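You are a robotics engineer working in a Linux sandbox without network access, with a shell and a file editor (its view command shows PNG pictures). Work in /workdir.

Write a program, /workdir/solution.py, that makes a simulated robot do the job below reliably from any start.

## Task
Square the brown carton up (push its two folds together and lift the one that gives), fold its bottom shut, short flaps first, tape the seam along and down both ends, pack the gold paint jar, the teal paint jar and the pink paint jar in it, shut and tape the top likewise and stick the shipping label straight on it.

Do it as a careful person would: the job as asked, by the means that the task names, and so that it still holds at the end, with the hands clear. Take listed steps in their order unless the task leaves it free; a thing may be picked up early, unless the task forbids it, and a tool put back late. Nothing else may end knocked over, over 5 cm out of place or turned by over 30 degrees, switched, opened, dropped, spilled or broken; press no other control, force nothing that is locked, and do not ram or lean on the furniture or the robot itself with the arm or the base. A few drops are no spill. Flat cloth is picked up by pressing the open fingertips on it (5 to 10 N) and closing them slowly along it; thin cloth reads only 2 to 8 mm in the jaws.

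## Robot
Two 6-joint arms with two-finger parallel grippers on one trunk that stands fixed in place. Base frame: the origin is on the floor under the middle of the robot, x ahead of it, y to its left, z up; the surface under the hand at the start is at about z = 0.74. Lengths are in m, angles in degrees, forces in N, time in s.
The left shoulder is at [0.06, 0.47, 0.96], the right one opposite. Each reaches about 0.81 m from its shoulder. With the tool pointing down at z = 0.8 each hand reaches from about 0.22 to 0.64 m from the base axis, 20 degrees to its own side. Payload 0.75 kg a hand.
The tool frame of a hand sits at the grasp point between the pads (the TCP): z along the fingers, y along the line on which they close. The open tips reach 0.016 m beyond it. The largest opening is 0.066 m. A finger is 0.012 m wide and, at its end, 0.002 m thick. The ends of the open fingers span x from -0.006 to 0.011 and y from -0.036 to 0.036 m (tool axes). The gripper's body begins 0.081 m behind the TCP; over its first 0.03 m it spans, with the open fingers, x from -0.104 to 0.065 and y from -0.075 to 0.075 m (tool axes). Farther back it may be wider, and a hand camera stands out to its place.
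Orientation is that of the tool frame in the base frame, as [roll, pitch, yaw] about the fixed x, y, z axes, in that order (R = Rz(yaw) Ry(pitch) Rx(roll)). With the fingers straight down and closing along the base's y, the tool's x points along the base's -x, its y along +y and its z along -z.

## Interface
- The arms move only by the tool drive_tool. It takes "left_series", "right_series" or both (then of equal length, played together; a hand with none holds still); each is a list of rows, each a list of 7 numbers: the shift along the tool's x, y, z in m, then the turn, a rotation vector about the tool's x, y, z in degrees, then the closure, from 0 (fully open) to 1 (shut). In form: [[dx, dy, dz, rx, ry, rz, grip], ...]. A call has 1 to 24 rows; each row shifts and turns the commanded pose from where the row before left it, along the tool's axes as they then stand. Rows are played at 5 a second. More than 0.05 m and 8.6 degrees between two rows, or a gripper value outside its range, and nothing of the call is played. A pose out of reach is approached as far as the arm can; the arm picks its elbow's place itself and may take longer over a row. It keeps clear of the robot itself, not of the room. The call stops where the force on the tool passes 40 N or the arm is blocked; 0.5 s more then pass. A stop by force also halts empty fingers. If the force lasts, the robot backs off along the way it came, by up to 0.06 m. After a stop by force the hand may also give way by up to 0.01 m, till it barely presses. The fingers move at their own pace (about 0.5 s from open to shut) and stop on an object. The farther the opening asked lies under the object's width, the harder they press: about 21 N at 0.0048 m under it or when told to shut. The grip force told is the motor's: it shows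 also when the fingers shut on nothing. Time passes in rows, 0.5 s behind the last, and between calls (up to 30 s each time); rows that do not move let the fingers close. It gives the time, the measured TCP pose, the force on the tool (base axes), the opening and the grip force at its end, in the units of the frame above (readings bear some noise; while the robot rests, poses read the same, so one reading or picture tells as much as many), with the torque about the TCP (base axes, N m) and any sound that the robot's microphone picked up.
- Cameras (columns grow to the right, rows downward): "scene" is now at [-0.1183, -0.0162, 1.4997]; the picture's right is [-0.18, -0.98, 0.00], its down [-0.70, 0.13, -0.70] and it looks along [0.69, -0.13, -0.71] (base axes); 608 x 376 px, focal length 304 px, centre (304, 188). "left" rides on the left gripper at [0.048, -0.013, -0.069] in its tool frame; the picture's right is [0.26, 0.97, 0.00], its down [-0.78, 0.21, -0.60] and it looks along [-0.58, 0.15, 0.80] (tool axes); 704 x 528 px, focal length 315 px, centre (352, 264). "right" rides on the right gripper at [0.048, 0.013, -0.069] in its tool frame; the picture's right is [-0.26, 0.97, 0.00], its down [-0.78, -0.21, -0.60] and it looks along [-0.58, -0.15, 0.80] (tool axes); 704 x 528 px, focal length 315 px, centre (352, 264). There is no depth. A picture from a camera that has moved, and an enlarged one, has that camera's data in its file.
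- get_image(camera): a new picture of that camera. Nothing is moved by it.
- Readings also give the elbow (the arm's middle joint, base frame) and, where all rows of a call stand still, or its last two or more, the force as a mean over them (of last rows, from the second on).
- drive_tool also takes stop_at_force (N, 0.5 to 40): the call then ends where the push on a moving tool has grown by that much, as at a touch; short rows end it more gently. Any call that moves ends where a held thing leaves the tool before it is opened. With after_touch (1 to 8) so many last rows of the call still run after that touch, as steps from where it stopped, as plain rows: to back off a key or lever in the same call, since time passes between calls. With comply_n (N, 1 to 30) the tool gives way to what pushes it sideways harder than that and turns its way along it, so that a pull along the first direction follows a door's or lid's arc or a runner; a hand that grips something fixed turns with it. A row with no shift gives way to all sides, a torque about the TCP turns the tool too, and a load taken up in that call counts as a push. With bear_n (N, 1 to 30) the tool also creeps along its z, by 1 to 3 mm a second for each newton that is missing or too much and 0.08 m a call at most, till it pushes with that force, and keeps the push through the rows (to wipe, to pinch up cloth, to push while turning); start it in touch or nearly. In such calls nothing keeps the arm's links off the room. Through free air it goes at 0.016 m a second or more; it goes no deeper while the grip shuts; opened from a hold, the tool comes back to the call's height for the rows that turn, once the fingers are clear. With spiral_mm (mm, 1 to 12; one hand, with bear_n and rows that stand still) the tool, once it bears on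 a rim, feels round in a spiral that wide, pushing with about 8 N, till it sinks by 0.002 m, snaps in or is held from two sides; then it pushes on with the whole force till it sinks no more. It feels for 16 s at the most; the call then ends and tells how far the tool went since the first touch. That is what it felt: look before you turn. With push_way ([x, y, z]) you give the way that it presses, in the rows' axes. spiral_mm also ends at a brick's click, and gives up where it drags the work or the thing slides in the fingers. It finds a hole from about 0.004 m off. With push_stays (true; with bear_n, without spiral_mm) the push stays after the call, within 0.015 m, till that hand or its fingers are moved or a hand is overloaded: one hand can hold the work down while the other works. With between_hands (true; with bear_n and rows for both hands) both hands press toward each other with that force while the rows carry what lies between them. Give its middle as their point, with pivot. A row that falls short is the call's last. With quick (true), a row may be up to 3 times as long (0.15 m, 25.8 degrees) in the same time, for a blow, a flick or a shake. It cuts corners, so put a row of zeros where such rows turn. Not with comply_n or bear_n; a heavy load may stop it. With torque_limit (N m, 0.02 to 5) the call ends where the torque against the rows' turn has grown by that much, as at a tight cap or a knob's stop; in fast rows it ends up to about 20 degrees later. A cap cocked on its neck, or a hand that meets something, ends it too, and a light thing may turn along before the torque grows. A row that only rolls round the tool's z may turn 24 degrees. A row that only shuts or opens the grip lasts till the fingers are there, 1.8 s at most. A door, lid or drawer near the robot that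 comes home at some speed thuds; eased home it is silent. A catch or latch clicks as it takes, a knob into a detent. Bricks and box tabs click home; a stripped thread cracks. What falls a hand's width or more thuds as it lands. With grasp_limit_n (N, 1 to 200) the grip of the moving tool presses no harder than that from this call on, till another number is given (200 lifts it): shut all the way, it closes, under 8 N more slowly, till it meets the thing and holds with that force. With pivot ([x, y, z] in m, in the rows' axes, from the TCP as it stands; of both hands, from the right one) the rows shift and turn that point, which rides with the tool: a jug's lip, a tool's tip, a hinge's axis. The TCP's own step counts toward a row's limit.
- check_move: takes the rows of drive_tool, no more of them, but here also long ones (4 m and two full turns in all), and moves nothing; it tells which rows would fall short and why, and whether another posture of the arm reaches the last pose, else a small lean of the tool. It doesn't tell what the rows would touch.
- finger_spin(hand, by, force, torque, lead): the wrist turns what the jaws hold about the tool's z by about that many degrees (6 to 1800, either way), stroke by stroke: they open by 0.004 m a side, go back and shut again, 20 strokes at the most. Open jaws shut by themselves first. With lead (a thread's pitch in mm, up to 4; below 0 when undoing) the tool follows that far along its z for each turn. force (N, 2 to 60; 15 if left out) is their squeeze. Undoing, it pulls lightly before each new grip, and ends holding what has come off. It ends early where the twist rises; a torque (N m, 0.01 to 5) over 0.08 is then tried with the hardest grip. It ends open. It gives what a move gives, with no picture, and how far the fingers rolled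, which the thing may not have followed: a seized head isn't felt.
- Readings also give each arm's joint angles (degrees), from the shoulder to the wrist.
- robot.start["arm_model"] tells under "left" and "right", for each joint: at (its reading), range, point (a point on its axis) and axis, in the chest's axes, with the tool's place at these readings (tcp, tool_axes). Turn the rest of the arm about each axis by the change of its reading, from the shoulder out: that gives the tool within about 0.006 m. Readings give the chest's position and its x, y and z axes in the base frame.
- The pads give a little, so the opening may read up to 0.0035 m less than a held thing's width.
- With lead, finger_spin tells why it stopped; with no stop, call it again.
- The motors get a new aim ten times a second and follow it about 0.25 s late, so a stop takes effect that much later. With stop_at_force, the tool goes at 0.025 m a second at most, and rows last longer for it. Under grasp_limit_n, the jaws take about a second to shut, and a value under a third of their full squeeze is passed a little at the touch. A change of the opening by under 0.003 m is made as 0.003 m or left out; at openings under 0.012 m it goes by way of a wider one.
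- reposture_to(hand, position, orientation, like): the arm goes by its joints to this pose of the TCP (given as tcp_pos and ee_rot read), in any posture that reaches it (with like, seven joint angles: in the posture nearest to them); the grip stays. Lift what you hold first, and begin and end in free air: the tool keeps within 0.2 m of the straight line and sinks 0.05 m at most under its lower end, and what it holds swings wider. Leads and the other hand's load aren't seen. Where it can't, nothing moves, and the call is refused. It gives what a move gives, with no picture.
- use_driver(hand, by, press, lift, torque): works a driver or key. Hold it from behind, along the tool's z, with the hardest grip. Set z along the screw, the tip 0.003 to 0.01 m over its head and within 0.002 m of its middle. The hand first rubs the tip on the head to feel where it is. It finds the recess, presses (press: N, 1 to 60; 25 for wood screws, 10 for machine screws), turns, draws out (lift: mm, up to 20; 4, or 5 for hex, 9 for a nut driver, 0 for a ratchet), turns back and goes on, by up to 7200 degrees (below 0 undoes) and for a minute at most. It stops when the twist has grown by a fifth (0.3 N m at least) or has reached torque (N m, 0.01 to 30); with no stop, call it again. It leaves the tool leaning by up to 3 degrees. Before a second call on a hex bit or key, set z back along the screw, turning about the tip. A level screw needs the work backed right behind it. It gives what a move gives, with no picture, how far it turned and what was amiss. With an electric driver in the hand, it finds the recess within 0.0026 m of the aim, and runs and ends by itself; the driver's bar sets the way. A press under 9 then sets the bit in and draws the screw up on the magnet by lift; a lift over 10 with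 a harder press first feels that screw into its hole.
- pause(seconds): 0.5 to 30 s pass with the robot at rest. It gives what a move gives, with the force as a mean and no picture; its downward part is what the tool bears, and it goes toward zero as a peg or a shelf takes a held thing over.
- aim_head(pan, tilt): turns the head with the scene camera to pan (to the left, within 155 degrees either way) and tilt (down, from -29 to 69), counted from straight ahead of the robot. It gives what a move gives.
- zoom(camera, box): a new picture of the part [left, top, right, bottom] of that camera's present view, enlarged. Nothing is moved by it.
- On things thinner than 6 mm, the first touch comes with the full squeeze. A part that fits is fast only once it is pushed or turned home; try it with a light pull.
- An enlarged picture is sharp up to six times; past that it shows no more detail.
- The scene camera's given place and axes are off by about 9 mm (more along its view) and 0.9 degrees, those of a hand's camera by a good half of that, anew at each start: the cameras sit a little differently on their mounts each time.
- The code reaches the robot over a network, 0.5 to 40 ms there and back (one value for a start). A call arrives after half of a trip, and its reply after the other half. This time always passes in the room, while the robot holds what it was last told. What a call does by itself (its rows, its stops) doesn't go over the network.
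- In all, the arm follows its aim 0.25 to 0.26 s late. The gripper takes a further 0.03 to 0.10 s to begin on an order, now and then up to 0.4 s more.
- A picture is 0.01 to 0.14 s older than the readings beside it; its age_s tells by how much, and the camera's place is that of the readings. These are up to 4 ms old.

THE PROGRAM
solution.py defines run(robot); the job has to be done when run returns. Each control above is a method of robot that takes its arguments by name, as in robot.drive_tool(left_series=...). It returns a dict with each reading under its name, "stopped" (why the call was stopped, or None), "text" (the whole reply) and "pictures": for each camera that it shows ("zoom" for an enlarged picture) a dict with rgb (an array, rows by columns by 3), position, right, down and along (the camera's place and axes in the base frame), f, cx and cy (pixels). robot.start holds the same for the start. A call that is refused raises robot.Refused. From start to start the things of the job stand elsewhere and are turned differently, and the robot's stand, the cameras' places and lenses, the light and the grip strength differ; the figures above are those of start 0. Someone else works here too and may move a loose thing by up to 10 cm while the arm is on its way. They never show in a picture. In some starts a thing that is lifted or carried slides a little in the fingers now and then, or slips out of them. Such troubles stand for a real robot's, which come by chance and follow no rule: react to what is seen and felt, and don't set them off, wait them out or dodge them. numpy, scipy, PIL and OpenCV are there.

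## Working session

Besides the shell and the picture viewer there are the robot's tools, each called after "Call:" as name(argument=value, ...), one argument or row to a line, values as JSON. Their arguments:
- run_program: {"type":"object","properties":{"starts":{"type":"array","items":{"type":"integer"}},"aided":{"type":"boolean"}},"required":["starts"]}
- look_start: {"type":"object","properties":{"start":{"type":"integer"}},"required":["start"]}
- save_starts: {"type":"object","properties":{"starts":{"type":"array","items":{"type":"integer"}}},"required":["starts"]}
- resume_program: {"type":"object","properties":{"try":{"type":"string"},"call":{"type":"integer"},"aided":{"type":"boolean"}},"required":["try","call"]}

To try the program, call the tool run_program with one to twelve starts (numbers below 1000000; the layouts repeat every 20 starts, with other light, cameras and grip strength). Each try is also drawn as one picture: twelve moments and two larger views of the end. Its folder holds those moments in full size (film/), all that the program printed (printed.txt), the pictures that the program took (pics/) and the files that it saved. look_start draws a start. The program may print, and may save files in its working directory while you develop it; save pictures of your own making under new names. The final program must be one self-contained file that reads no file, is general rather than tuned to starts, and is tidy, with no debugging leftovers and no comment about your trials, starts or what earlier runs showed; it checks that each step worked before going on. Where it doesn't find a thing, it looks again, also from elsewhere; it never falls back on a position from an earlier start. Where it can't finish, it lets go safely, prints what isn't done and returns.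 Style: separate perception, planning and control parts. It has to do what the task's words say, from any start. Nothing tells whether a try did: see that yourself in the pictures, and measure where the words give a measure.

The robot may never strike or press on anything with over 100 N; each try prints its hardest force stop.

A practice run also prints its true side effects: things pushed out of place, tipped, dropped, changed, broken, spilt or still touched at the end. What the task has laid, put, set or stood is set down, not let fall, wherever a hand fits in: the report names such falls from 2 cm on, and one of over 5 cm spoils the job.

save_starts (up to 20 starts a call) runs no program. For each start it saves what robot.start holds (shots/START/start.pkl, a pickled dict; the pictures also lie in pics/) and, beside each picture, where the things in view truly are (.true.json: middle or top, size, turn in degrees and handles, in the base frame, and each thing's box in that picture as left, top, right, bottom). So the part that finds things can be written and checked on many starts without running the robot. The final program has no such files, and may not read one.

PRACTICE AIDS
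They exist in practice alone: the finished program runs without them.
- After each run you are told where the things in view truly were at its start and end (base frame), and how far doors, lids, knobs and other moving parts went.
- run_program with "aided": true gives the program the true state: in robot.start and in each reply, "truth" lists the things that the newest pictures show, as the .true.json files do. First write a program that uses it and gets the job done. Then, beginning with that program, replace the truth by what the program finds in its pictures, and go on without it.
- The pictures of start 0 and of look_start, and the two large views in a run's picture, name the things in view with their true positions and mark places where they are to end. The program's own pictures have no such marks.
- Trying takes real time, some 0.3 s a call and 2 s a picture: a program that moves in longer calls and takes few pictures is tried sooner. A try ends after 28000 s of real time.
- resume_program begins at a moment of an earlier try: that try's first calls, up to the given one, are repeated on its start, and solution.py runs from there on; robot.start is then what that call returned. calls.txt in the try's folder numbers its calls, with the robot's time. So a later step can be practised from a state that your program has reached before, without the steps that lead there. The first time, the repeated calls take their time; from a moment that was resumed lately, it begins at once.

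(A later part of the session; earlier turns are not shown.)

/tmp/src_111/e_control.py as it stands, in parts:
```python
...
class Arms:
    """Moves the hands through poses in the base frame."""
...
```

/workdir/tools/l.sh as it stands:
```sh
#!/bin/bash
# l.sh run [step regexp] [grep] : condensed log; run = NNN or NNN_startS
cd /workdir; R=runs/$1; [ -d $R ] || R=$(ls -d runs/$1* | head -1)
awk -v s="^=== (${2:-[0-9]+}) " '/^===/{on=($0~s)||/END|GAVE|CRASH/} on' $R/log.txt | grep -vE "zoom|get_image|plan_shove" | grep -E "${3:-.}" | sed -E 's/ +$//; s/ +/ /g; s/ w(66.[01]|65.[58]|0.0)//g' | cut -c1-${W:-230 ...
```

```bash
cd /workdir; for s in 66 83 99 100 112 117 73 89 121 123 127; do echo "== $s"; tools/l.sh 112_start$s 9 "tip_over|saw|SAYS|plan_hug" | grep -vE "^#[0-9]+ tip_over:[0-9]+ \|l p[^|]*\|r p[^|]*$" | cut -c1-210 | head -12; done 2>&1 | head -120
```

```text
== 66
>> saw carton [321 -1] h69.2 roll-180 sk0.0 fl0 ERR [0 -2 -1] h1.7 sk1.0
>> plan_hug C[406 -29]h7 {'left': np.float64(47.973870225082635), 'right': np.float64(42.01780000368652)} strain 0.88 (19s)
#373 tip_over:1875 |l p[148 17 950] e[-1 -3 1] F[0 -1 4] |r p[467 -96 950] e[2 4 3] F[4 2 4] || C[321 0 864] hrt[68 -180 0] sk-1 bbf=90 fbf=90 lbf=93 rbf=92
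#382 tip_over:1880 |l p[181 5 868] e[-1 -2 -1] F[0 13 3] |r p[434 -88 867] e[2 -1 -1] F[17 8 -5] || C[321 0 864] hrt[67 -180 0] sk-1 bbf=90 fbf=90 lbf=93 rbf=92
#383 tip_over:1880 |l p[183 4 868] e[-1 -2 -1] F[0 10 3] |r p[432 -87 866] e[1 -1 -1] F[17 7 -5] || C[319 1 864] hrt[67 -180 0] sk-1 bbf=90 fbf=90 lbf=93 rbf=92
#384 tip_over:1880 |l p[184 3 868] e[-2 -2 -1] F[0 12 3] |r p[430 -86 867] e[1 -1 -1] F[16 7 -5] || C[317 3 864] hrt[67 -180 0] sk-1 bbf=90 fbf=90 lbf=93 rbf=92
#385 tip_over:1880 |l p[185 2 867] e[-4 -2 -2] F[-2 14 2] |r p[429 -86 867] e[3 -1 -1] F[19 6 -7] || C[315 1 864] hrt[68 -180 0] sk-1 bbf=90 fbf=90 lbf=93 rbf=92
#386 tip_over:1880 |l p[185 2 867] e[-6 -2 -2] F[-4 13 3] |r p[429 -86 867] e[4 -2 -1] F[19 6 -5] || C[314 -1 864] hrt[69 -180 0] sk-1 bbf=90 fbf=90 lbf=93 rbf=92
#387 tip_over:1882 |l p[185 0 866] e[-7 -3 -2] F[-5 14 3] |r p[429 -86 867] e[6 -3 0] F[20 5 -6] || C[313 -2 864] hrt[70 -180 0] sk-1 bbf=90 fbf=90 lbf=93 rbf=92
#388 tip_over:1884 |l p[414 49 859] e[17 -44 -3] r[2 -2 2] F[12 -7 -5] |r p[408 -99 920] e[-17 53 59] r[5 -3 0] F[1 1 1] || C[346 -24 818] hrt[44 -90 0] sk-1 bbf=90 fbf=90 lbf=91 rbf=91
>> SAYS Trying to tip the carton on its side: a hand met something.
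>> saw carton [344 -24] h44.9 roll-90 sk0.0 fl0 ERR [-3 -1 0] h0.6 sk1.1
== 83
>> saw carton [372 -90] h59.5 roll-180 sk0.0 fl0 ERR [1 -2 -1] h0.9 sk0.9
>> plan_hug C[408 -30]h8 {'left': np.float64(48.0), 'right': np.float64(42.0)} strain 0.00 (27s)
#308 tip_over:1875 |l p[278 -4 1064] e[1 1 0] F[-2 15 -3] |r p[503 -241 1067] e[0 -2 -1] F[-14 -3 -4] || C[371 -89 864] hrt[59 -180 0] sk-1 bbf=90 fbf=90 lbf=92 rbf=92
#309 tip_over:1875 |l p[205 -40 947] e[-1 1 -2] F[0 -1 4] |r p[498 -212 946] e[0 0 -2] F[3 0 3] || C[371 -89 864] hrt[58 -180 0] sk-1 bbf=90 fbf=90 lbf=92 rbf=92
#310 tip_over:1876 |l p[224 -52 869] e[-1 -1 0] F[-1 14 3] |r p[479 -201 867] e[0 -1 -1] F[14 3 -4] || C[371 -89 864] hrt[59 -180 0] sk-1 bbf=90 fbf=90 lbf=92 rbf=92
#315 tip_over:1880 |l p[230 -55 868] e[-1 0 0] F[0 13 3] |r p[474 -198 866] e[1 -1 -1] F[14 1 -4] || C[370 -88 864] hrt[58 -180 0] sk-1 bbf=90 fbf=90 lbf=92 rbf=92
#316 tip_over:1880 |l p[231 -58 868] e[-1 -1 0] F[-1 15 3] |r p[473 -196 867] e[1 -1 0] F[13 2 -4] || C[368 -86 864] hrt[58 -180 0] sk-1 bbf=90 fbf=90 lbf=92 rbf=92
#317 tip_over:1880 |l p[233 -58 868] e[-2 0 0] F[-1 14 3] |r p[470 -195 867] e[1 -1 0] F[14 2 -5] || C[367 -84 864] hrt[58 -180 0] sk-1 bbf=90 fbf=90 lbf=92 rbf=92
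#319 tip_over:1880 |l p[233 -60 866] e[-5 -1 -2] F[-3 19 3] |r p[470 -196 867] e[4 -3 0] F[17 1 -5] || C[367 -85 864] hrt[58 -180 0] sk-1 bbf=90 fbf=90 lbf=92 rbf=92
#320 tip_over:1882 |l p[233 -61 866] e[-7 -1 -3] F[-6 20 2] |r p[470 -196 867] e[6 -5 0] F[17 -2 -5] || C[367 -86 864] hrt[58 -180 0] sk-1 bbf=90 fbf=90 lbf=92 rbf=92
#321 tip_over:1884 |l p[416 45 861] e[21 -54 -1] r[2 -3 2] F[11 -8 -5] |r p[412 -102 925] e[-18 56 64] r[5 -5 0] F[6 4 1] || C[369 -56 818] hrt[36 -90 0] sk-1 bbf=90 fbf=90 lbf=90 rbf=90
>> SAYS Trying to tip the carton on its side: a hand met something.
== 99
>> saw carton [355 -96] h56.5 roll-180 sk0.0 fl0 ERR [-4 -1 -1] h0.8 sk-2.1
>> plan_hug C[423 -30]h6 {'left': np.float64(48.0), 'right': np.float64(42.0)} strain 0.00 (12s)
#329 tip_over:1875 |l p[230 -22 1053] e[1 0 0] F[0 17 -4] |r p[479 -239 1054] e[1 -2 -3] F[-14 -2 -3] || C[360 -96 864] hrt[56 -180 0] sk2 bbf=90 fbf=90 lbf=90 rbf=90
#337 tip_over:1880 |l p[216 -56 867] e[-1 -1 -1] F[0 17 3] |r p[450 -208 866] e[1 -1 -2] F[14 1 -4] || C[359 -95 864] hrt[55 -180 0] sk2 bbf=90 fbf=90 lbf=90 rbf=90
#338 tip_over:1880 |l p[219 -56 868] e[-1 0 -1] F[-1 17 4] |r p[448 -206 866] e[1 -1 -1] F[12 2 -5] || C[357 -94 864] hrt[55 -180 0] sk2 bbf=90 fbf=90 lbf=90 rbf=90
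#339 tip_over:1880 |l p[219 -57 868] e[-2 0 -1] F[0 16 3] |r p[446 -204 866] e[1 0 -1] F[13 2 -5] || C[356 -93 864] hrt[55 -180 0] sk2 bbf=90 fbf=90 lbf=90 rbf=90
#340 tip_over:1880 |l p[221 -59 868] e[-2 0 -1] F[-1 17 3] |r p[445 -204 866] e[2 -1 -1] F[13 2 -4] || C[355 -91 864] hrt[55 -180 0] sk2 bbf=90 fbf=90 lbf=90 rbf=90
#341 tip_over:1880 |l p[221 -61 867] e[-4 -1 -1] F[-3 20 2] |r p[444 -203 866] e[3 -2 -1] F[15 1 -5] || C[354 -91 864] hrt[55 -180 0] sk2 bbf=90 fbf=90 lbf=90 rbf=90
#342 tip_over:1880 |l p[221 -62 866] e[-6 -1 -3] F[-5 21 3] |r p[444 -203 867] e[5 -3 -1] F[17 -1 -5] || C[355 -91 864] hrt[55 -180 0] sk2 bbf=90 fbf=90 lbf=90 rbf=90
#343 tip_over:1882 |l p[221 -63 865] e[-8 -1 -3] F[-5 21 3] |r p[444 -204 867] e[6 -4 0] F[19 -1 -4] || C[354 -91 864] hrt[55 -180 0] sk2 bbf=90 fbf=90 lbf=90 rbf=90
#344 tip_over:1884 |l p[436 93 869] e[21 -1 7] F[-12 18 11] |r p[437 -159 856] e[-3 -5 -5] F[-13 -17 3] || C[424 -32 818] hrt[-1 -90 0] sk2 bbf=90 fbf=90 lbf=90 rbf=90
#345 tip_over:1885 |l p[421 136 857] e[11 -10 -5] F[13 -6 -6] |r p[436 -194 861] e[-10 12 0] F[13 4 -6] || C[422 -30 819] hrt[0 -90 0] sk2 bbf=90 fbf=90 lbf=90 rbf=90
== 100
>> saw carton [366 -98] h51.6 roll-180 sk0.0 fl0 ERR [3 1 -1] h0.2 sk0.2
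>> plan_hug C[408 -30]h8 {'left': np.float64(48.0), 'right': np.float64(42.0)} strain 0.00 (12s)
#361 tip_over:1875 |l p[208 -28 1010] e[-1 0 -1] F[0 -2 4] |r p[476 -235 1013] e[-1 -1 -1] F[1 -1 4] || C[364 -99 864] hrt[51 -180 0] sk-0 bbf=91 fbf=91 lbf=102 rbf=103
#371 tip_over:1880 |l p[235 -48 867] e[-1 0 -2] F[-2 11 4] |r p[446 -213 865] e[-1 0 -2] F[12 2 -6] || C[366 -101 864] hrt[52 -180 0] sk-0 bbf=91 fbf=91 lbf=102 rbf=103
#372 tip_over:1880 |l p[236 -49 867] e[-1 -1 -1] F[-1 12 3] |r p[445 -211 866] e[0 0 -2] F[12 2 -5] || C[368 -102 864] hrt[52 -180 0] sk-0 bbf=91 fbf=91 lbf=102 rbf=103
#373 tip_over:1880 |l p[238 -50 867] e[-2 0 -1] F[-2 12 3] |r p[443 -210 865] e[0 0 -2] F[12 1 -5] || C[369 -103 864] hrt[52 -180 0] sk-0 bbf=91 fbf=91 lbf=102 rbf=102
#374 tip_over:1880 |l p[240 -52 867] e[-2 0 -1] F[-2 12 3] |r p[441 -209 865] e[0 0 -2] F[11 2 -5] || C[371 -103 864] hrt[52 -180 0] sk-0 bbf=91 fbf=91 lbf=102 rbf=102
#375 tip_over:1880 |l p[240 -53 867] e[-2 0 -1] F[-3 13 3] |r p[440 -208 865] e[0 -1 -2] F[13 2 -7] || C[372 -104 864] hrt[52 -180 0] sk-0 bbf=91 fbf=91 lbf=102 rbf=102
#376 tip_over:1880 |l p[241 -55 867] e[-4 -1 -1] F[-4 16 4] |r p[441 -209 865] e[3 -3 -2] F[16 -1 -7] || C[372 -106 864] hrt[53 -180 0] sk-0 bbf=91 fbf=91 lbf=102 rbf=102
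#377 tip_over:1880 |l p[241 -56 867] e[-6 -1 -1] F[-6 17 5] |r p[441 -210 866] e[5 -5 -1] F[16 -1 -6] || C[372 -107 864] hrt[53 -180 0] sk-0 bbf=91 fbf=91 lbf=102 rbf=102
#378 tip_over:1880 |l p[241 -58 867] e[-8 -2 -1] F[-6 19 5] |r p[442 -210 867] e[7 -7 0] F[18 -2 -5] || C[372 -108 864] hrt[54 -180 0] sk-0 bbf=91 fbf=91 lbf=102 rbf=102
#379 tip_over:1882 |l p[240 -61 867] e[-9 -3 -1] F[-8 20 5] |r p[442 -210 867] e[9 -8 0] F[20 -3 -5] || C[373 -109 864] hrt[54 -180 0] sk-0 bbf=91 fbf=91 lbf=102 rbf=102
== 112
>> saw carton [359 -94] h54.6 roll-180 sk0.0 fl0 ERR [1 0 -1] h1.2 sk0.1
>> plan_hug C[415 -30]h8 {'left': np.float64(48.0), 'right': np.float64(42.0)} strain 0.00 (20s)
#316 tip_over:1875 |l p[234 -14 1054] e[-1 0 1] F[1 14 -3] |r p[479 -239 1056] e[1 -1 -1] F[-13 -1 -2] || C[358 -93 864] hrt[53 -180 0] sk-0 bbf=90 fbf=90 lbf=94 rbf=94
#329 tip_over:1880 |l p[231 -54 868] e[-1 0 -1] F[-1 14 2] |r p[441 -201 867] e[1 -1 0] F[13 2 -5] || C[359 -93 864] hrt[53 -180 0] sk-0 bbf=90 fbf=90 lbf=94 rbf=94
#330 tip_over:1880 |l p[231 -56 867] e[-3 -1 -1] F[-4 16 3] |r p[441 -201 867] e[3 -2 0] F[15 -1 -4] || C[359 -94 864] hrt[54 -180 0] sk-0 bbf=90 fbf=90 lbf=93 rbf=94
#332 tip_over:1882 |l p[230 -59 865] e[-7 -1 -4] F[-5 19 2] |r p[442 -202 867] e[7 -5 0] F[18 -1 -5] || C[359 -95 864] hrt[54 -180 0] sk-0 bbf=90 fbf=90 lbf=93 rbf=94
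#333 tip_over:1884 |l p[421 93 865] e[17 3 3] F[-12 16 9] |r p[434 -161 856] e[-2 -11 -5] F[-13 -18 4] || C[418 -35 818] hrt[3 -90 0] sk-0 bbf=90 fbf=90 lbf=93 rbf=93
#334 tip_over:1885 |l p[407 135 858] e[10 -7 -4] F[12 -6 -7] |r p[433 -194 861] e[-10 7 0] F[13 5 -6] || C[416 -32 818] hrt[3 -90 0] sk-0 bbf=90 fbf=90 lbf=92 rbf=93
#336 tip_over:1887 |l p[383 536 1290] e[11 -8 -3] F[5 4 8] |r p[330 -512 1275] e[-10 7 0] F[5 -4 6] ||
>> saw carton [418 -30] h4.2 roll-90 sk0.0 fl0 ERR [2 2 0] h0.9 sk0.1
== 117
>> saw carton [361 -100] h55.0 roll-180 sk0.0 fl0 ERR [-2 0 -1] h1.2 sk0.8
>> plan_hug C[411 -30]h8 {'left': np.float64(48.0), 'right': np.float64(42.0)} strain 0.00 (19s)
#314 tip_over:1875 |l p[270 -4 1062] e[-1 0 -1] F[0 16 -4] |r p[483 -258 1064] e[0 -2 -2] F[-14 -2 -3] || C[363 -100 864] hrt[54 -180 0] sk-1 bbf=90 fbf=90 lbf=91 rbf=91
#328 tip_over:1880 |l p[234 -64 868] e[-2 -1 -1] F[-2 16 2] |r p[443 -206 866] e[2 -1 -2] F[14 3 -7] || C[363 -101 864] hrt[54 -180 0] sk-1 bbf=90 fbf=90 lbf=91 rbf=91
#329 tip_over:1880 |l p[234 -65 867] e[-4 -1 -1] F[-3 18 2] |r p[442 -206 868] e[3 -2 0] F[17 1 -5] || C[362 -102 865] hrt[55 -180 0] sk-1 bbf=90 fbf=90 lbf=91 rbf=91
#330 tip_over:1880 |l p[234 -67 866] e[-5 -1 -2] F[-4 19 2] |r p[443 -206 868] e[6 -3 0] F[17 0 -5] || C[361 -103 865] hrt[56 -180 0] sk-1 bbf=90 fbf=90 lbf=91 rbf=91
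#331 tip_over:1882 |l p[233 -68 865] e[-7 -1 -3] F[-7 20 3] |r p[443 -206 869] e[7 -4 1] F[20 0 -5] || C[360 -104 865] hrt[57 -180 1] sk-1 bbf=90 fbf=90 lbf=91 rbf=91
#332 tip_over:1884 |l p[414 94 855] e[14 6 -7] F[-13 16 3] |r p[431 -157 858] e[-1 -10 -3] F[-11 -17 4] || C[405 -37 823] hrt[5 -90 3] sk-1 bbf=90 fbf=90 lbf=90 rbf=90
#333 tip_over:1885 |l p[403 135 859] e[10 -5 -3] F[12 -5 -6] |r p[430 -194 860] e[-9 5 -1] F[12 5 -6] || C[402 -34 818] hrt[4 -90 0] sk-1 bbf=90 fbf=90 lbf=90 rbf=90
#335 tip_over:1887 |l p[384 536 1291] e[11 -9 -3] F[4 3 2] |r p[332 -513 1276] e[-8 6 2] F[6 -4 8] ||
>> saw carton [400 -33] h4.6 roll-90 sk0.0 fl0 ERR [-2 1 0] h0.4 sk0.8
== 73
>> saw carton [366 -90] h56.4 roll-180 sk0.0 fl0 ERR [-1 0 -1] h0.9 sk-1.4
>> plan_hug C[408 -30]h8 {'left': np.float64(48.0), 'right': np.float64(42.0)} strain 0.24 (35s)
#313 tip_over:1875 |l p[203 -30 1044] e[1 1 2] F[0 16 -4] |r p[483 -220 1046] e[-1 -2 0] F[-13 -3 -1] || C[367 -90 864] hrt[55 -180 0] sk1 bbf=91 fbf=90 lbf=96 rbf=102
#327 tip_over:1880 |l p[239 -55 867] e[0 1 -2] F[-1 14 3] |r p[448 -194 866] e[0 -1 -1] F[12 1 -6] || C[367 -89 864] hrt[55 -180 0] sk1 bbf=91 fbf=90 lbf=96 rbf=102
#328 tip_over:1880 |l p[240 -57 867] e[-1 0 -1] F[-2 16 3] |r p[447 -193 867] e[1 -1 -1] F[13 2 -5] || C[366 -89 864] hrt[55 -180 0] sk1 bbf=90 fbf=90 lbf=96 rbf=102
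#330 tip_over:1880 |l p[239 -60 865] e[-6 0 -3] F[-5 19 3] |r p[447 -194 868] e[5 -4 0] F[16 0 -5] || C[365 -89 865] hrt[56 -180 0] sk1 bbf=90 fbf=90 lbf=96 rbf=102
#331 tip_over:1882 |l p[239 -60 865] e[-7 0 -4] F[-6 14 2] |r p[447 -193 868] e[6 -5 0] F[17 -1 -5] || C[365 -90 865] hrt[56 -180 0] sk1 bbf=90 fbf=90 lbf=96 rbf=102
#332 tip_over:1884 |l p[413 94 862] e[16 8 -1] F[-14 19 9] |r p[428 -160 855] e[0 -15 -6] F[-12 -19 2] || C[419 -32 818] hrt[2 -90 0] sk1 bbf=90 fbf=90 lbf=95 rbf=100
#333 tip_over:1885 |l p[398 135 858] e[9 -2 -4] F[10 -5 -6] |r p[425 -193 860] e[-10 3 -1] F[12 4 -6] || C[417 -30 819] hrt[3 -90 0] sk1 bbf=90 fbf=90 lbf=95 rbf=100
#335 tip_over:1887 |l p[383 545 1290] e[8 -1 -4] F[5 4 8] |r p[332 -516 1276] e[-8 3 2] F[6 -4 6] ||
>> saw carton [416 -31] h3.5 roll-90 sk0.0 fl0 ERR [-1 -1 0] h0.5 sk-1.4
== 89
>> saw carton [364 -98] h46.8 roll-180 sk0.0 fl0 ERR [-3 2 -1] h0.9 sk-1.5
>> plan_hug C[408 -30]h8 {'left': np.float64(48.0), 'right': np.float64(42.0)} strain 0.00 (21s)
#305 tip_over:1875 |l p[215 -14 1010] e[1 1 -1] F[0 -2 4] |r p[463 -244 1013] e[0 -2 -1] F[1 -1 4] || C[367 -99 864] hrt[46 -180 0] sk2 bbf=91 fbf=90 lbf=102 rbf=100
#318 tip_over:1880 |l p[242 -42 868] e[-1 -2 -1] F[-2 11 3] |r p[430 -215 865] e[0 -1 -2] F[11 1 -6] || C[368 -100 864] hrt[46 -180 0] sk2 bbf=91 fbf=90 lbf=102 rbf=100
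#319 tip_over:1880 |l p[244 -44 867] e[-1 -1 -1] F[-2 12 4] |r p[428 -214 866] e[0 -1 -2] F[12 2 -6] || C[370 -101 864] hrt[46 -180 0] sk2 bbf=91 fbf=90 lbf=102 rbf=100
#320 tip_over:1880 |l p[246 -46 868] e[-1 -2 -1] F[-2 8 3] |r p[426 -212 866] e[0 -1 -1] F[11 1 -5] || C[371 -102 864] hrt[47 -180 0] sk2 bbf=91 fbf=90 lbf=102 rbf=100
#321 tip_over:1880 |l p[247 -47 868] e[-2 -1 -1] F[-1 12 3] |r p[425 -211 866] e[0 -2 -2] F[12 1 -6] || C[372 -103 864] hrt[47 -180 0] sk2 bbf=91 fbf=90 lbf=102 rbf=100
#322 tip_over:1880 |l p[247 -48 868] e[-3 -1 -1] F[-4 13 3] |r p[426 -211 866] e[2 -3 -1] F[13 0 -7] || C[373 -103 864] hrt[47 -180 0] sk2 bbf=91 fbf=90 lbf=102 rbf=100
#323 tip_over:1880 |l p[247 -50 868] e[-4 -1 -1] F[-6 16 5] |r p[427 -211 867] e[5 -4 -1] F[15 -2 -7] || C[373 -104 864] hrt[48 -180 0] sk2 bbf=91 fbf=90 lbf=102 rbf=100
#325 tip_over:1882 |l p[247 -53 868] e[-8 -2 -1] F[-9 19 5] |r p[428 -211 868] e[9 -7 0] F[19 -4 -7] || C[373 -105 864] hrt[49 -180 0] sk2 bbf=91 fbf=90 lbf=102 rbf=100
#326 tip_over:1884 |l p[407 91 853] e[9 10 -9] F[-14 19 4] |r p[439 -157 873] e[11 -17 12] r[0 -2 -2] F[-6 -22 15] || C[399 -38 827] hrt[16 -77 0] sk2 bbf=91 fbf=90 lbf=100 rbf=99
#327 tip_over:1885 |l p[398 131 859] e[8 -2 -3] F[9 -6 -5] |r p[428 -190 859] e[-7 2 -2] F[13 5 -6] || C[394 -35 819] hrt[17 -90 0] sk2 bbf=91 fbf=90 lbf=100 rbf=98
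== 121
>> saw carton [366 -100] h59.5 roll-180 sk0.0 fl0 ERR [1 -2 -1] h0.6 sk0.1
>> plan_hug C[408 -30]h8 {'left': np.float64(48.0), 'right': np.float64(42.0)} strain 0.00 (26s)
#306 tip_over:1875 |l p[236 -35 1055] e[-2 -1 1] F[0 18 -4] |r p[495 -237 1057] e[0 -2 0] F[-9 -2 -1] || C[366 -99 864] hrt[59 -180 0] sk-0 bbf=91 fbf=91 lbf=102 rbf=102
#318 tip_over:1880 |l p[233 -71 868] e[-1 0 -1] F[-2 18 2] |r p[459 -201 866] e[1 0 -2] F[13 2 -6] || C[365 -98 864] hrt[59 -180 0] sk-0 bbf=91 fbf=91 lbf=102 rbf=102
#319 tip_over:1880 |l p[233 -73 867] e[-3 -1 -2] F[-3 19 2] |r p[459 -201 866] e[3 -1 -2] F[16 1 -6] || C[365 -99 864] hrt[59 -180 0] sk-0 bbf=91 fbf=91 lbf=102 rbf=102
#320 tip_over:1880 |l p[232 -75 865] e[-6 -2 -3] F[-5 21 2] |r p[459 -202 866] e[5 -3 -2] F[18 -1 -6] || C[364 -100 864] hrt[59 -180 0] sk-0 bbf=91 fbf=91 lbf=102 rbf=102
#321 tip_over:1880 |l p[231 -76 865] e[-9 -2 -4] F[-7 23 3] |r p[459 -202 867] e[6 -4 -1] F[17 -2 -6] || C[363 -100 865] hrt[60 -180 0] sk-0 bbf=91 fbf=91 lbf=102 rbf=102
#322 tip_over:1882 |l p[230 -78 865] e[-11 -3 -4] F[-8 23 3] |r p[458 -203 867] e[8 -6 -1] F[21 -2 -5] || C[363 -102 865] hrt[60 -180 0] sk-0 bbf=91 fbf=91 lbf=102 rbf=102
#323 tip_over:1884 |l p[411 94 854] e[15 4 -8] F[-12 17 2] |r p[428 -158 858] e[-1 -8 -3] F[-5 -14 3] || C[395 -33 824] hrt[4 -85 1] sk-0 bbf=91 fbf=91 lbf=101 rbf=101
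#324 tip_over:1885 |l p[399 134 859] e[10 -7 -3] F[9 -6 -5] |r p[425 -194 860] e[-11 7 -1] F[11 5 -6] || C[395 -32 818] hrt[3 -90 0] sk-0 bbf=91 fbf=91 lbf=101 rbf=101
#326 tip_over:1887 |l p[382 539 1295] e[8 -7 1] F[3 1 0] |r p[330 -510 1273] e[-10 9 -1] F[6 -3 7] ||
>> saw carton [396 -32] h3.1 roll-90 sk0.0 fl0 ERR [1 0 0] h0.1 sk0.1
== 123
>> saw carton [375 -81] h61.0 roll-180 sk0.0 fl0 ERR [1 1 -1] h1.4 sk0.2
>> plan_hug C[408 -30]h8 {'left': np.float64(48.0), 'right': np.float64(42.0)} strain 0.00 (13s)
#340 tip_over:1875 |l p[241 -19 1052] e[-4 0 -1] F[-1 16 -3] |r p[511 -216 1058] e[-1 -4 0] F[-17 -2 -3] || C[374 -83 864] hrt[60 -180 0] sk-0 bbf=91 fbf=91 lbf=102 rbf=102
#346 tip_over:1880 |l p[230 -49 870] e[-1 0 1] F[0 14 2] |r p[481 -188 866] e[0 -2 -1] F[14 4 -4] || C[373 -82 864] hrt[59 -180 0] sk-0 bbf=91 fbf=91 lbf=102 rbf=102
#347 tip_over:1880 |l p[231 -51 869] e[-2 -1 0] F[0 15 3] |r p[479 -186 867] e[0 -1 -1] F[15 2 -4] || C[371 -80 864] hrt[59 -180 0] sk-0 bbf=91 fbf=91 lbf=102 rbf=102
#348 tip_over:1880 |l p[233 -53 870] e[-2 -2 1] F[0 15 3] |r p[477 -186 867] e[0 -1 -1] F[14 3 -5] || C[370 -79 864] hrt[59 -180 0] sk-0 bbf=91 fbf=91 lbf=102 rbf=102
```

```bash
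cd /workdir; cat src/z_dev.py; cat tools/b.sh; tools/l.sh 112_start83 9 | cut -c1-200 | head -40; sed -n 1,80p src/b_things.py
```

```text
# ---------------- development harness (not part of the final program) ----------------
import pickle, os, sys, time, traceback, dataclasses
np.set_printoptions(precision=4, suppress=True, linewidth=250)
_LOG = open('log.txt', 'w')
def log(*a): print(*a, file=_LOG, flush=True)
def mm(v): return '[' + ' '.join(str(int(round(x * 1000))) for x in np.ravel(v)) + ']'
def ii(v): return '[' + ' '.join(str(int(round(x))) for x in np.ravel(v)) + ']'
def true_carton(T, top=False):
    """pose in the program's convention, skew, flap angles"""
    T = {n[13:]: t for n, t in T.items() if n.startswith('brown carton') and 'inside' not in n}
    if len(T) < 4: return None
    th = [t['now'] if n != 'back wall' else 180 - t['now'] for n, t in T.items() if n.endswith('wall')]; th = th[0] if th else 90
    s = .15 * vec(-cos(th), sin(th), 0); n = vec(sin(th), cos(th), 0); h = .00175
    mid = {'front': -s / 2 - (0, h, 0), 'back': s / 2 + (0, h, 0), 'left': vec(.11, 0, 0) + h * n, 'right': vec(-.11, 0, 0) - h * n}; a = []; b = []
    for name, t in T.items():
        w = name.split()
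        if not w: a.append(mid['front']); b.append(t['centre'])
        elif w[-1] == 'wall': a.append(mid[w[0]]); b.append(t['centre'])
        elif w[-1] == 'flap': a.append(mid[w[0]] + vec(0, 0, (.048 if w[0] in ('front', 'back') else .044) * (1 if w[1] == 'top' else -1))); b.append(t['pivot'])
    a, b = np.array(a), np.array(b); R = Rotation.align_vectors(b - b.mean(0), a - a.mean(0))[0].as_matrix()
    K = Pose(b.mean(0) - R @ a.mean(0), R @ np.diag((-1, -1, 1) if top else (-1, 1, -1)))
    return K, (th - 90 if top else 90 - th), {''.join(w[0] for w in n.split()): t['now'] for n, t in T.items() if n.endswith('flap')}
def heading_roll(K):
    heading = atan(K.R[1, 0], K.R[0, 0]) + 90; z = rz(-heading) @ K.R[:, 2]
    return wrap(heading), wrap(atan(z[0], z[2]) + 90) - 90, np.degrees(np.arcsin(K.R[2, 0]))
class Spy:
    def __init__(s, robot):
        s._r = robot; s.start = robot.start; s.Refused = robot.Refused; s.n = 0; s.T = {}; s.fresh = {}; s.job = None; s.hist = {}; s.cT = {}; s.upd(robot.start); s.last = ''
    def upd(s, r):
        if r.get('truth'): s.fresh = {t['name']: t for t in r['truth']}; s.T.update(s.fresh); s.hist[s.n] = s.fresh
        if true_carton(s.fresh): s.cT = s.fresh
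    def top(s): return not s.job.carton.is_tube
    def carton(s):
        t = true_carton(s.fresh, s.top())
        if not t: return ''
        K, skew, fl = t
        return f"C{mm(K.p)} hrt{ii(heading_roll(K))} sk{skew:.0f} " + ' '.join(f'{k}={v:.0f}' for k, v in sorted(fl.items()) if abs(v) > 2.5)
    def where(s):
        f = sys._getframe(2); out = []
        while f:
            if isinstance(f.f_locals.get('self'), Job) and f.f_code.co_name not in ('attempt', 'succeeds', '<lambda>', '<genexpr>'): out.append(f'{f.f_code.co_name}:{f.f_lineno}')
            f = f.f_back
        return out[0] if out else ''
    def __getattr__(s, name):
        def f(**kw):
            try: r = getattr(s._r, name)(**kw)
            except s.Refused as e: s.n += 1; log(f'#{s.n} !! REFUSED', name, e); raise
            s.n += 1; s.upd(r); line = f"#{s.n} {s.where()}"
            if name == 'drive_tool':
                for h in HANDS:
                    if h + '_series' in kw:
                        p = np.array(r[h + '_tcp_pos']); w = s.job.arms.want(h); R = Rotation.from_euler('xyz', r[h + '_ee_rot'], degrees=True).as_matrix(); rot = turn_of(R @ w.R.T)
                        line += f" |{h[0]} p{mm(p)} e{mm(p - w.p)}" + (f" r{ii(rot)}" if norm(rot) > 2.5 else '') + f" F{ii(r[h + '_ft_force'])} w{r[h + '_width'] * 1000:.1f}"
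                c = s.carton()
                log(line, '|| ' + c if c != s.last else '', s.extra()); s.last = c
            elif name in ('zoom', 'get_image'): log(line, name, kw.get('camera'))
            extra = [l for l in r['text'].split('\n') if 'heard' in l or 'out of reach' in l or 'would meet' in l]
            if r.get('stopped') or extra: log(f'#{s.n} !!', r.get('stopped') or '', ' '.join(extra)[:260])
            return r
        return f
    def roller(s):
        g = s.fresh.get('red tape gun')
        if not g or g['centre'][2] < .8 or not g.get('handles'): return None
        Gm = s.job.arms.pose('right') @ SWUNG_GRIP.inverse(); I = Gm.inverse(); a, b = I @ g['centre'], I @ g['handles'][0]; e = a - b
        R = ry(atan(-e[2], e[0])) @ rz(atan(e[1], norm(e[::2])) - 10); return Gm @ Pose((a + b) / 2 - R @ (-.188, .042, 0), R)
    def extra(s):
        G = s.roller() if s.job.arms.opening('right') > .015 and s.where().startswith(('roll', 'tape_')) else None
        if G:
            G = s.job.carton.rim.inverse() @ G if not (t := true_carton(s.fresh, s.top())) else (t[0] @ Pose((0, 0, .048))).inverse() @ G; n = G.R[:, 0]
            return f"roller{mm(G.p)} lean{atan(n[0], -n[2]):.0f} side{atan(n[1], norm(n[::2])):.0f}"
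        if 'label' in s.where() and (t := s.fresh.get('shipping label')):
            K = true_carton(s.cT, True); rel = K and norm((K[0].inverse() @ t['centre'])[:2]) < .15
            return f"label{mm(K[0].inverse() @ t['centre']) + 'rel' if rel else mm(t['centre'])} yaw{wrap(t['yaw'] + 90 - (K[0].yaw if rel else 0), 180):.0f} tilt{t['tilt']} z{mm(t['foot_top_z'])}"
        if 'jar' in s.where() and (t := true_carton(s.fresh, s.top())) and s.top():
            return ' '.join(f"{c}{mm(t[0].inverse() @ j['centre'])}t{j['tilt']}" for c in JARS if (j := s.fresh.get(c + ' paint jar')) and norm((t[0].inverse() @ j['centre'])[:2]) < .12)
        return ''
def encode(o):
    if isinstance(o, Pose): return ('@Pose', o.p, o.R)
    if isinstance(o, Carton): return ('@Carton', dataclasses.astuple(o))
    if isinstance(o, (View, Arm, Arms, Eyes)): return ('@' + type(o).__name__, encode({k: v for k, v in vars(o).items() if k not in ('robot', 'reading', 'hsv')}))
    if isinstance(o, dict): return {k: encode(v) for k, v in o.items()}
    if isinstance(o, list): return [encode(v) for v in o]
    return o
def decode(o):
    if isinstance(o, tuple) and o and isinstance(o[0], str) and o[0][0] == '@':
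        if o[0] == '@Pose': return Pose(*o[1:])
        if o[0] == '@Carton': return Carton(*o[1])
        x = object.__new__(globals()[o[0][1:]]); vars(x).update(decode(o[1])); vars(x).pop('hsv', 0); return x
    if isinstance(o, dict): return {k: decode(v) for k, v in o.items()}
    if isinstance(o, list): return [decode(v) for v in o]
    return o
def spied(name, after):
    old = getattr(Job, name)
    def new(job, *a, **k):
        r = old(job, *a, **k); after(job, job.arms.robot, r, *a); return r
    setattr(Job, name, new)
def _carton(job, spy, r, *a):
    t = true_carton(spy.cT, spy.top()); c = job.carton
    log('>> saw carton', mm((c.x, c.y)), f'h{c.heading:.1f} roll{c.roll:.0f} sk{c.skew:.1f} fl{c.flaps[1]}', *(('ERR', mm(c.p - t[0].p), f'h{wrap(c.heading - heading_roll(t[0])[0]):.1f} sk{c.skew - t[1]:.1f}') if t else ()))
def _jar(job, spy, r, colour):
    t = spy.fresh.get(colour + ' paint jar'); log('>> saw', colour, mm(r[:2]), *(('ERR', mm((r - t['centre'])[:2]), 'tilt', t['tilt']) if t else ()))
def _gun(job, spy, r):
    t = spy.fresh.get('red tape gun'); G = t and Pose(t['centre'], rz(t['yaw'])) @ Pose((.1415, -.0505, 0))
    log('>> saw gun', mm(r.p[:2]), f'{r.yaw:.0f}', *(('ERR at grip', mm(G.inverse() @ (r @ TAKING_GRIP.p) - TAKING_GRIP.p), f'{r.yaw - G.yaw:.1f}') if t else ()))
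def _label(job, spy, r):
    t = spy.fresh.get('shipping label'); log('>> saw label', mm(r.p[:2]), f'{r.yaw:.0f}', *(('ERR', mm(r.p - t['centre']), f"{wrap(r.yaw - t['yaw'] - 90, 180):.1f}") if t else ()))
def _grip(job, spy, r):
    r = job.grip
    G = job.arms.pose('right') @ r.inverse(); t = spy.roller(); I = job.carton.rim.inverse()
    log('>> saw grip', mm(r.p), f'pitch{atan(r.R[0, 2], -r.R[2, 2]):.0f} roller', mm(I @ G.p), *(('ERR', mm(I @ G.p - I @ t.p)) if t else ()), f"grip{job.arms.reading['right_gripper_force']}")
    _GRIPS.append(dict(view=encode(job.eyes.zoomed), tool=encode(job.arms.pose('right')), true=encode(t), carton=encode(job.carton))); pickle.dump(_GRIPS, open('grips.pkl', 'wb'))
_GRIPS = []; _close_up = Eyes.close_up
def _cu(eyes, *a): Eyes.zoomed = _close_up(eyes, *a); return Eyes.zoomed
Eyes.close_up = _cu
for _n, _f in (('see_grip', _grip), ('see_carton', _carton), ('see_jar', _jar), ('see_gun', _gun), ('see_label', _label)): spied(_n, _f)
def _logged(name):
    old = globals()[name]
    def new(*a, **k):
        r = old(*a, **k); log('>>', name, f'{mm(r.p)} {r.yaw:.0f} {ii(turn_of(r.R))}' if isinstance(r, Pose) else r); return r
    globals()[name] = new
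for _n in ('find_hanging_label', 'find_label', 'is_taped', 'lies_in', 'find_leaflet', 'table_grey', 'find_table_edge'): _logged(_n)
_filled = filled
def filled(view, name, shape):
    r = _filled(view, name, shape)
    if sys._getframe(1).f_code.co_name in ('hover_over_gun', 'stick_label'): log('>> filled', name, f'{r:.2f}')
    return r
_SEEN = []; _SPY = []; _find_carton = find_carton
def find_carton(view, guess, *a):
    r = _find_carton(view, guess, *a)
    if _SPY: _SEEN.append(dict(view=encode(view), guess=encode(guess), others=encode(list(a)), found=encode(r), T=_SPY[0].cT, n=_SPY[0].n))
    return r
def _plan(name):
    old = globals()[name]
    def new(*a, **k):
        t = time.time(); r = old(*a, **k)
        f = lambda x: f'C{mm((x.x, x.y))}h{x.heading:.0f}' if isinstance(x, Carton) else np.round(x, 3).tolist() if isinstance(x, (float, np.ndarray)) else x
        log('>>', name, *map(f, r if isinstance(r, tuple) else [r]), f'strain {_STRAIN[0]:.2f} ({time.time() - t:.0f}s)'); return r
    globals()[name] = new
_STRAIN = [0]; _easiest = easiest
def easiest(strain, *a):
    x = _easiest(strain, *a); _STRAIN[0] = strain(x); return x
for _n in [n for n in globals() if n.startswith('plan_')]: _plan(_n)
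def run(robot):
    if RESUME: Eyes.__init__ = lambda *a: None
    spy = Spy(robot); job = spy.job = Job(spy); first = 0; t0 = time.time(); _SPY[:] = [spy]
    if RESUME:
        d = pickle.load(open(RESUME, 'rb')); vars(job).update(decode(d['job'])); spy.n = d['n']; first = d['index']; spy.T = {**d['T'], **spy.T}; spy.cT = spy.cT or d['T']
        job.arms.robot = job.eyes.robot = spy; job.arms.reading = robot.start
    steps = job.steps(); vars(job).setdefault('jar_home', None); vars(job).setdefault('gun_drift', np.zeros(3)); vars(job).setdefault('overbends', list(OVERBENT_SKEWS)); [vars(a).setdefault('parked', True) for a in job.arms.arms.values()]; vars(job.eyes).setdefault('hand_greys', dict(left=128., right=128.))
    global print
    print = lambda *a, **k: __builtins__['print'](*a, **k) if k else (log('>> SAYS', *a), sys.stdout.write(' '.join(map(str, a)) + '\n'))
    try:
        for index in range(first, min(len(steps), STOP + 1) + 1):
            pickle.dump(dict(job=encode(vars(job)), n=spy.n, index=index, T=spy.T), open(f'st_{index}.pkl', 'wb'))
            if index == min(len(steps), STOP + 1): log(f'=== {index} END (after call {spy.n}, t={job.arms.reading["time_s"]}, real {time.time() - t0:.0f})'); break
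            log(f'=== {index} {steps[index][0]} (after call {spy.n}, t={job.arms.reading["time_s"]}, real {time.time() - t0:.0f})')
            if not job.attempt(*steps[index]): log('=== GAVE UP'); break
    except Exception: log('=== CRASH', traceback.format_exc()); sys.stdout.write(traceback.format_exc()[-600:])
    pickle.dump(spy.hist, open('truth.pkl', 'wb')); pickle.dump(_SEEN, open('seen.pkl', 'wb'))
    if BLIND_END: robot.aim_head(pan=0, tilt=-29); robot.get_image(camera='scene')
#!/bin/bash
# b.sh STOP [RESUME run-dir index] : development build ; b.sh final : the clean program
cd /workdir
for f in a_geom b_things c_percept d_plan e_control f_job; do cat src/$f.py; [ $f != f_job ] && echo && echo; done > solution.py
if [ "$1" != final ]; then
  R=None; [ -n "$2" ] && D=runs/$2 && { [ -d $D ] || D=$(ls -d runs/$2* | head -1); } && R="'/workdir/$D/st_$3.pkl'" && grep "^=== $3 " $D/log.txt
  echo "STOP, RESUME, BLIND_END = ${1:-99}, $R, ${BLIND:-True}; ATTEMPTS = ${ATT:-3}" >> solution.py; cat src/z_dev.py >> solution.py; [ -f dev/patch.py ] && cat dev/patch.py >> solution.py
fi
python3 -m py_compile solution.py
=== 9 tip the carton on its side (after call 303, t=543.0, real 937)
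>> saw carton [372 -90] h59.5 roll-180 sk0.0 fl0 ERR [1 -2 -1] h0.9 sk0.9
>> plan_hug C[408 -30]h8 {'left': np.float64(48.0), 'right': np.float64(42.0)} strain 0.00 (27s)
#306 tip_over:1875 |l p[243 731 1216] e[1 1 -2] F[2 1 -1] |r p[386 -633 1501] e[2 -3 -2] F[-1 2 -6]
#307 tip_over:1875 |l p[313 718 1257] e[-3 1 1] F[-7 -2 -7] |r p[397 -490 1255] e[-3 -1 -1] F[-8 3 -6]
#308 tip_over:1875 |l p[278 -4 1064] e[1 1 0] F[-2 15 -3] |r p[503 -241 1067] e[0 -2 -1] F[-14 -3 -4] || C[371 -89 864] hrt[59 -180 0] sk-1 bbf=90 fbf=90 lbf=92 rbf=92
#309 tip_over:1875 |l p[205 -40 947] e[-1 1 -2] F[0 -1 4] |r p[498 -212 946] e[0 0 -2] F[3 0 3] || C[371 -89 864] hrt[58 -180 0] sk-1 bbf=90 fbf=90 lbf=92 rbf=92
#310 tip_over:1876 |l p[224 -52 869] e[-1 -1 0] F[-1 14 3] |r p[479 -201 867] e[0 -1 -1] F[14 3 -4] || C[371 -89 864] hrt[59 -180 0] sk-1 bbf=90 fbf=90 lbf=92 rbf=92
#313 tip_over:1880 |l p[226 -54 868] e[-1 -1 0] F[0 14 2] |r p[477 -200 866] e[0 0 -1] F[13 3 -4]
#314 tip_over:1880 |l p[228 -54 868] e[-1 0 0] F[0 14 3] |r p[476 -199 866] e[0 -1 -1] F[14 2 -4]
#315 tip_over:1880 |l p[230 -55 868] e[-1 0 0] F[0 13 3] |r p[474 -198 866] e[1 -1 -1] F[14 1 -4] || C[370 -88 864] hrt[58 -180 0] sk-1 bbf=90 fbf=90 lbf=92 rbf=92
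#316 tip_over:1880 |l p[231 -58 868] e[-1 -1 0] F[-1 15 3] |r p[473 -196 867] e[1 -1 0] F[13 2 -4] || C[368 -86 864] hrt[58 -180 0] sk-1 bbf=90 fbf=90 lbf=92 rbf=92
#317 tip_over:1880 |l p[233 -58 868] e[-2 0 0] F[-1 14 3] |r p[470 -195 867] e[1 -1 0] F[14 2 -5] || C[367 -84 864] hrt[58 -180 0] sk-1 bbf=90 fbf=90 lbf=92 rbf=92
#318 tip_over:1880 |l p[233 -59 867] e[-3 0 -2] F[-3 15 3] |r p[470 -195 867] e[2 -2 0] F[15 0 -5]
#319 tip_over:1880 |l p[233 -60 866] e[-5 -1 -2] F[-3 19 3] |r p[470 -196 867] e[4 -3 0] F[17 1 -5] || C[367 -85 864] hrt[58 -180 0] sk-1 bbf=90 fbf=90 lbf=92 rbf=92
#320 tip_over:1882 |l p[233 -61 866] e[-7 -1 -3] F[-6 20 2] |r p[470 -196 867] e[6 -5 0] F[17 -2 -5] || C[367 -86 864] hrt[58 -180 0] sk-1 bbf=90 fbf=90 lbf=92 rbf=92
#321 tip_over:1884 |l p[416 45 861] e[21 -54 -1] r[2 -3 2] F[11 -8 -5] |r p[412 -102 925] e[-18 56 64] r[5 -5 0] F[6 4 1] || C[369 -56 818] hrt[36 -90 0] sk-1 bbf=90 fbf=90 lbf=90 rbf=90
#321 !! stopped in row 24 (right hand): the force on the tool passed its limit at 44 N (the readings are from after the stop); the commanded pose is now the measured one
>> SAYS Trying to tip the carton on its side: a hand met something.
#322 let_go:2160 |l p[416 44 876] e[1 -1 13] F[11 -7 -4] |r p[412 -103 926] e[0 -1 -1] F[10 4 -4]
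#323 let_go:2169 |l p[416 44 876] e[0 -1 13] F[12 -7 -4] w8.1 |r p[412 -103 927] e[0 -1 1] F[1 2 -4] w8.1
#324 let_go:2171 |l p[428 73 894] e[-3 -1 8] F[8 -5 -6] w8.1 |r p[433 -132 943] e[-1 -1 -2] F[-5 -1 -4] w8.1
#325 let_go:2172 |l p[367 559 1297] e[-12 3 3] F[6 4 6] w8.1 |r p[346 -512 1286] e[-1 1 -1] F[5 -5 7] w8.1 ||
>> saw carton [370 -58] h35.4 roll-90 sk0.0 fl0 ERR [1 -2 0] h-0.7 sk0.9
=== 19 END (after call 647, t=1215.5, real 1993)
# ----- the things -------------------------------------------------------------------------------------
# A shape is a list of convex parts, each an array of its corners.

TABLE = 0.74
PLATE_FRONT, PLATE_REAR, PLATE_SIDE, PLATE_TOP = 0.18, -0.24, 0.605, 0.83
JARS = ("gold", "teal", "pink")
JAR_RADIUS, JAR_HEIGHT = 0.024, 0.064
LENGTH, WIDTH, DEPTH, FLAP, CARD = 0.22, 0.15, 0.096, 0.075, 0.0035
LABEL_LENGTH, LABEL_WIDTH, FEEDER_TOP = 0.114, 0.076, 0.815
LABEL_PINCH = -0.04


def block(xs, ys, zs):
    return np.array([(x, y, z) for x in xs for y in ys for z in zs], float)


def cylinder(x, y, radius, zs):
    return np.array([(x + radius * cos(a), y + radius * sin(a), z) for a in range(0, 360, 15) for z in zs])


def placed(pose, shape):
    return [pose @ part for part in shape]


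def on_table(x, y, yaw=0.0, height=0.0):
    return Pose((x, y, TABLE + height), rz(yaw))


JAR = [cylinder(0, 0, 0.0238, (0.003, 0.043)), cylinder(0, 0, 0.0225, (0.05, JAR_HEIGHT))]
LABEL = [block((-LABEL_LENGTH / 2, LABEL_LENGTH / 2), (-LABEL_WIDTH / 2, LABEL_WIDTH / 2), (0,))]
FEEDER = [block((-0.034, 0.086), (-0.06, 0.06), (TABLE - FEEDER_TOP, 0)), *LABEL]
LEAFLET = [np.array([(x, y, z) for x, z in ((0, 0), (0.134, 0.265)) for y in (-0.21, 0.21)])]
LEAFLET_BULK = [block((0.134 * k / 10, 0.19), (-0.21, 0.21), (0, 0.265 * (k + 0.5) / 10)) for k in range(10)]


def drooping_label(pinch, sag):
    """The label as it hangs, in three pieces, from a pinch on its near end."""
    piece = block((0, LABEL_LENGTH / 3), (-LABEL_WIDTH / 2, LABEL_WIDTH / 2), (0,))
    frame = pinch @ Pose((0, 0, 0), ry(15 + sag)) @ Pose((-LABEL_LENGTH / 2 - LABEL_PINCH, 0, 0))
    shape = []
    for bend in (15, 6, 0):
        shape.append(frame @ piece)
        frame = frame @ Pose((LABEL_LENGTH / 3, 0, 0), ry(bend))
    return shape


# The tape gun's frame: from the middle of the roller, x toward the nose, z up as the gun lies on the table.
GUN_AXIS_HEIGHT, GUN_MIDDLE = 0.029, vec(-0.14, 0.05, 0)
GUN_ROLL = [cylinder(-0.108, 0.06, 0.054, (-0.023, 0.025))]
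GUN_RED = [cylinder(-0.108, 0.06, 0.037, (0.026,)), block((-0.291, -0.166), (0.0235, 0.0435), (-0.017, 0.017))]
GUN_STRIP = [cylinder(0, 0, 0.012, (-0.023, 0.025)),
             np.array([(x, y, z) for x, y in ((-0.064, 0.091), (-0.01, -0.007)) for z in (-0.023, 0.025)])]
GUN = GUN_ROLL + GUN_RED + GUN_STRIP


def handle_grip(pitch, along, across, up):
    """The tool in the gun's frame."""
    return Pose((along, across, up), axes((sin(pitch), 0, -cos(pitch)), y=(0, -1, 0)))


# The gun is taken at 35 degrees. It may swing down in the jaws, at most till it rests against the hand.
TAKING_GRIP, SWUNG_GRIP = handle_grip(35, -0.195, 0.0315, -0.006), handle_grip(49, -0.206, 0.035, -0.008)

# How far the short and the long flaps of one end are folded in.
FLAPS_OPEN, SHORTS_IN, HALF_SHUT, FLAPS_SHUT = (0, 0), (93, 0), (93, 45), (93, 90)
STANDING, LYING, UPSIDE_DOWN = 0, -90, -180
FLAT_SKEW = 88.0


def wall_frame(kind, side, skew):
    """The middle of a wall's inner face, y outward. Side 1 is the left short wall and the far long one."""
    if kind == "short":
        return Pose((-side * LENGTH / 2, 0, 0), rz(90 * side - skew))
    return Pose(side * WIDTH / 2 * vec(sin(skew), cos(skew), 0), rz(90 - 90 * side))


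HINGE_HEIGHT = {"short": DEPTH / 2 - 0.004, "long": DEPTH / 2}


@lru_cache(maxsize=64)
```

```bash
cd /workdir; cat tools/st.py; grep -n "def postures" -A22 src/a_geom.py; grep -n "def joint_spare" -A8 src/a_geom.py; grep -n "def between" -A12 src/a_geom.py; grep -n JOINT_RANGE src/a_geom.py | head -3
```

```text
"""load a saved job state offline: job, T = state('087', 6)"""
import glob,pickle,sys,time,os
os.makedirs('/tmp/st',exist_ok=True); _cwd=os.getcwd(); os.chdir('/tmp/st')
for f in ('a_geom','b_things','c_percept','d_plan','e_control','f_job','z_dev'): exec(compile(open(f'/workdir/src/{f}.py').read(),f,'exec'))
os.chdir(_cwd)
def rundir(run): return f'/workdir/runs/{run}' if os.path.isdir(f'/workdir/runs/{run}') else sorted(glob.glob(f'/workdir/runs/{run}*'))[0]
def state(run,index):
    d=pickle.load(open(f'{rundir(run)}/st_{index}.pkl','rb')); job=object.__new__(Job); vars(job).update(decode(d['job'])); return job,d['T']
def pics(run,kind='zoom'):
    import json
    out=[]
    for f in sorted(glob.glob(f'{rundir(run)}/pics/*_{kind}.png')):
        j=json.load(open(f[:-4]+'.json')); j['rgb']=cv2.imread(f)[...,::-1].copy(); j['file']=f; out.append(j)
    return out
r2=lambda x:round(float(x),2)
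170:def postures(hand, poses):
171-    """The joints along the poses, for each of the wrist's two postures; the arm keeps the one that it begins in."""
172-    joints = np.array([joints_for(hand, within_reach(hand, pose)) for pose in poses])
173-    return [np.unwrap(each, period=360, axis=0) for each in (joints, flip_wrist(joints))]
174-
175-
176-def joint_spare(joints):
177-    """Degrees to the nearest joint limit."""
178-    return float(np.minimum(joints - JOINT_RANGE[:, 0], JOINT_RANGE[:, 1] - joints).min())
179-
180-
181-def least_bend(joints):
182-    """Degrees by which the wrist stays bent on its way through the joints; near straight, the forearm whirls."""
183-    bends = joints[:, 4] * np.exp(1j * np.radians(joints[:, 3]))
184-    return float(np.abs(np.interp(np.linspace(0, len(bends) - 1, 12 * len(bends)), range(len(bends)), bends)).min())
176:def joint_spare(joints):
177-    """Degrees to the nearest joint limit."""
178-    return float(np.minimum(joints - JOINT_RANGE[:, 0], JOINT_RANGE[:, 1] - joints).min())
179-
180-
181-def least_bend(joints):
182-    """Degrees by which the wrist stays bent on its way through the joints; near straight, the forearm whirls."""
183-    bends = joints[:, 4] * np.exp(1j * np.radians(joints[:, 3]))
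184-    return float(np.abs(np.interp(np.linspace(0, len(bends) - 1, 12 * len(bends)), range(len(bends)), bends)).min())
154:def between(poses, step=0.02, swing=5.0):
155-    """The poses with more of them in between."""
156-    path = [poses[0]]
157-    for first, second in zip(poses, poses[1:]):
158-        way = first.inverse() @ second
159-        count = int(np.ceil(max(norm(way.p) / step, norm(turn_of(way.R)) / swing, 1e-9)))
160-        path += [first.toward(second, (k + 1) / count) for k in range(count)]
161-    return path
162-
163-
164-def wrist_travel(hand, first, second):
165-    """Degrees that the forearm would twist between two poses at its fastest pace; it whirls near a straight wrist."""
166-    twists = [joints_for(hand, within_reach(hand, first.toward(second, k / 4)))[3] for k in range(5)]
107:JOINT_RANGE = np.array([[-175, 175], [-104, 70], [2, 178], [-175, 175], [-105, 126], [-175, 175]], float)
178:    return float(np.minimum(joints - JOINT_RANGE[:, 0], JOINT_RANGE[:, 1] - joints).min())
```

```bash
cd /workdir; cat > dev/patch.py <<'E'
_move = Arms.move
def _mv(self, *a, **k):
    if k.get('between_hands'): k['bear_n'] = 13
    return _move(self, *a, **k)
Arms.move = _mv
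E
ATT=1 BLIND=False tools/b.sh 9 112_start83 9; ls runs | tail -3; head -3 runs/112_start83/calls.txt
```

```text
=== 9 tip the carton on its side (after call 303, t=543.0, real 937)
112_start83
112_start89
112_start99
1 5.4 s drive_tool
2 6.2 s reposture_to
3 7.0 s reposture_to
```

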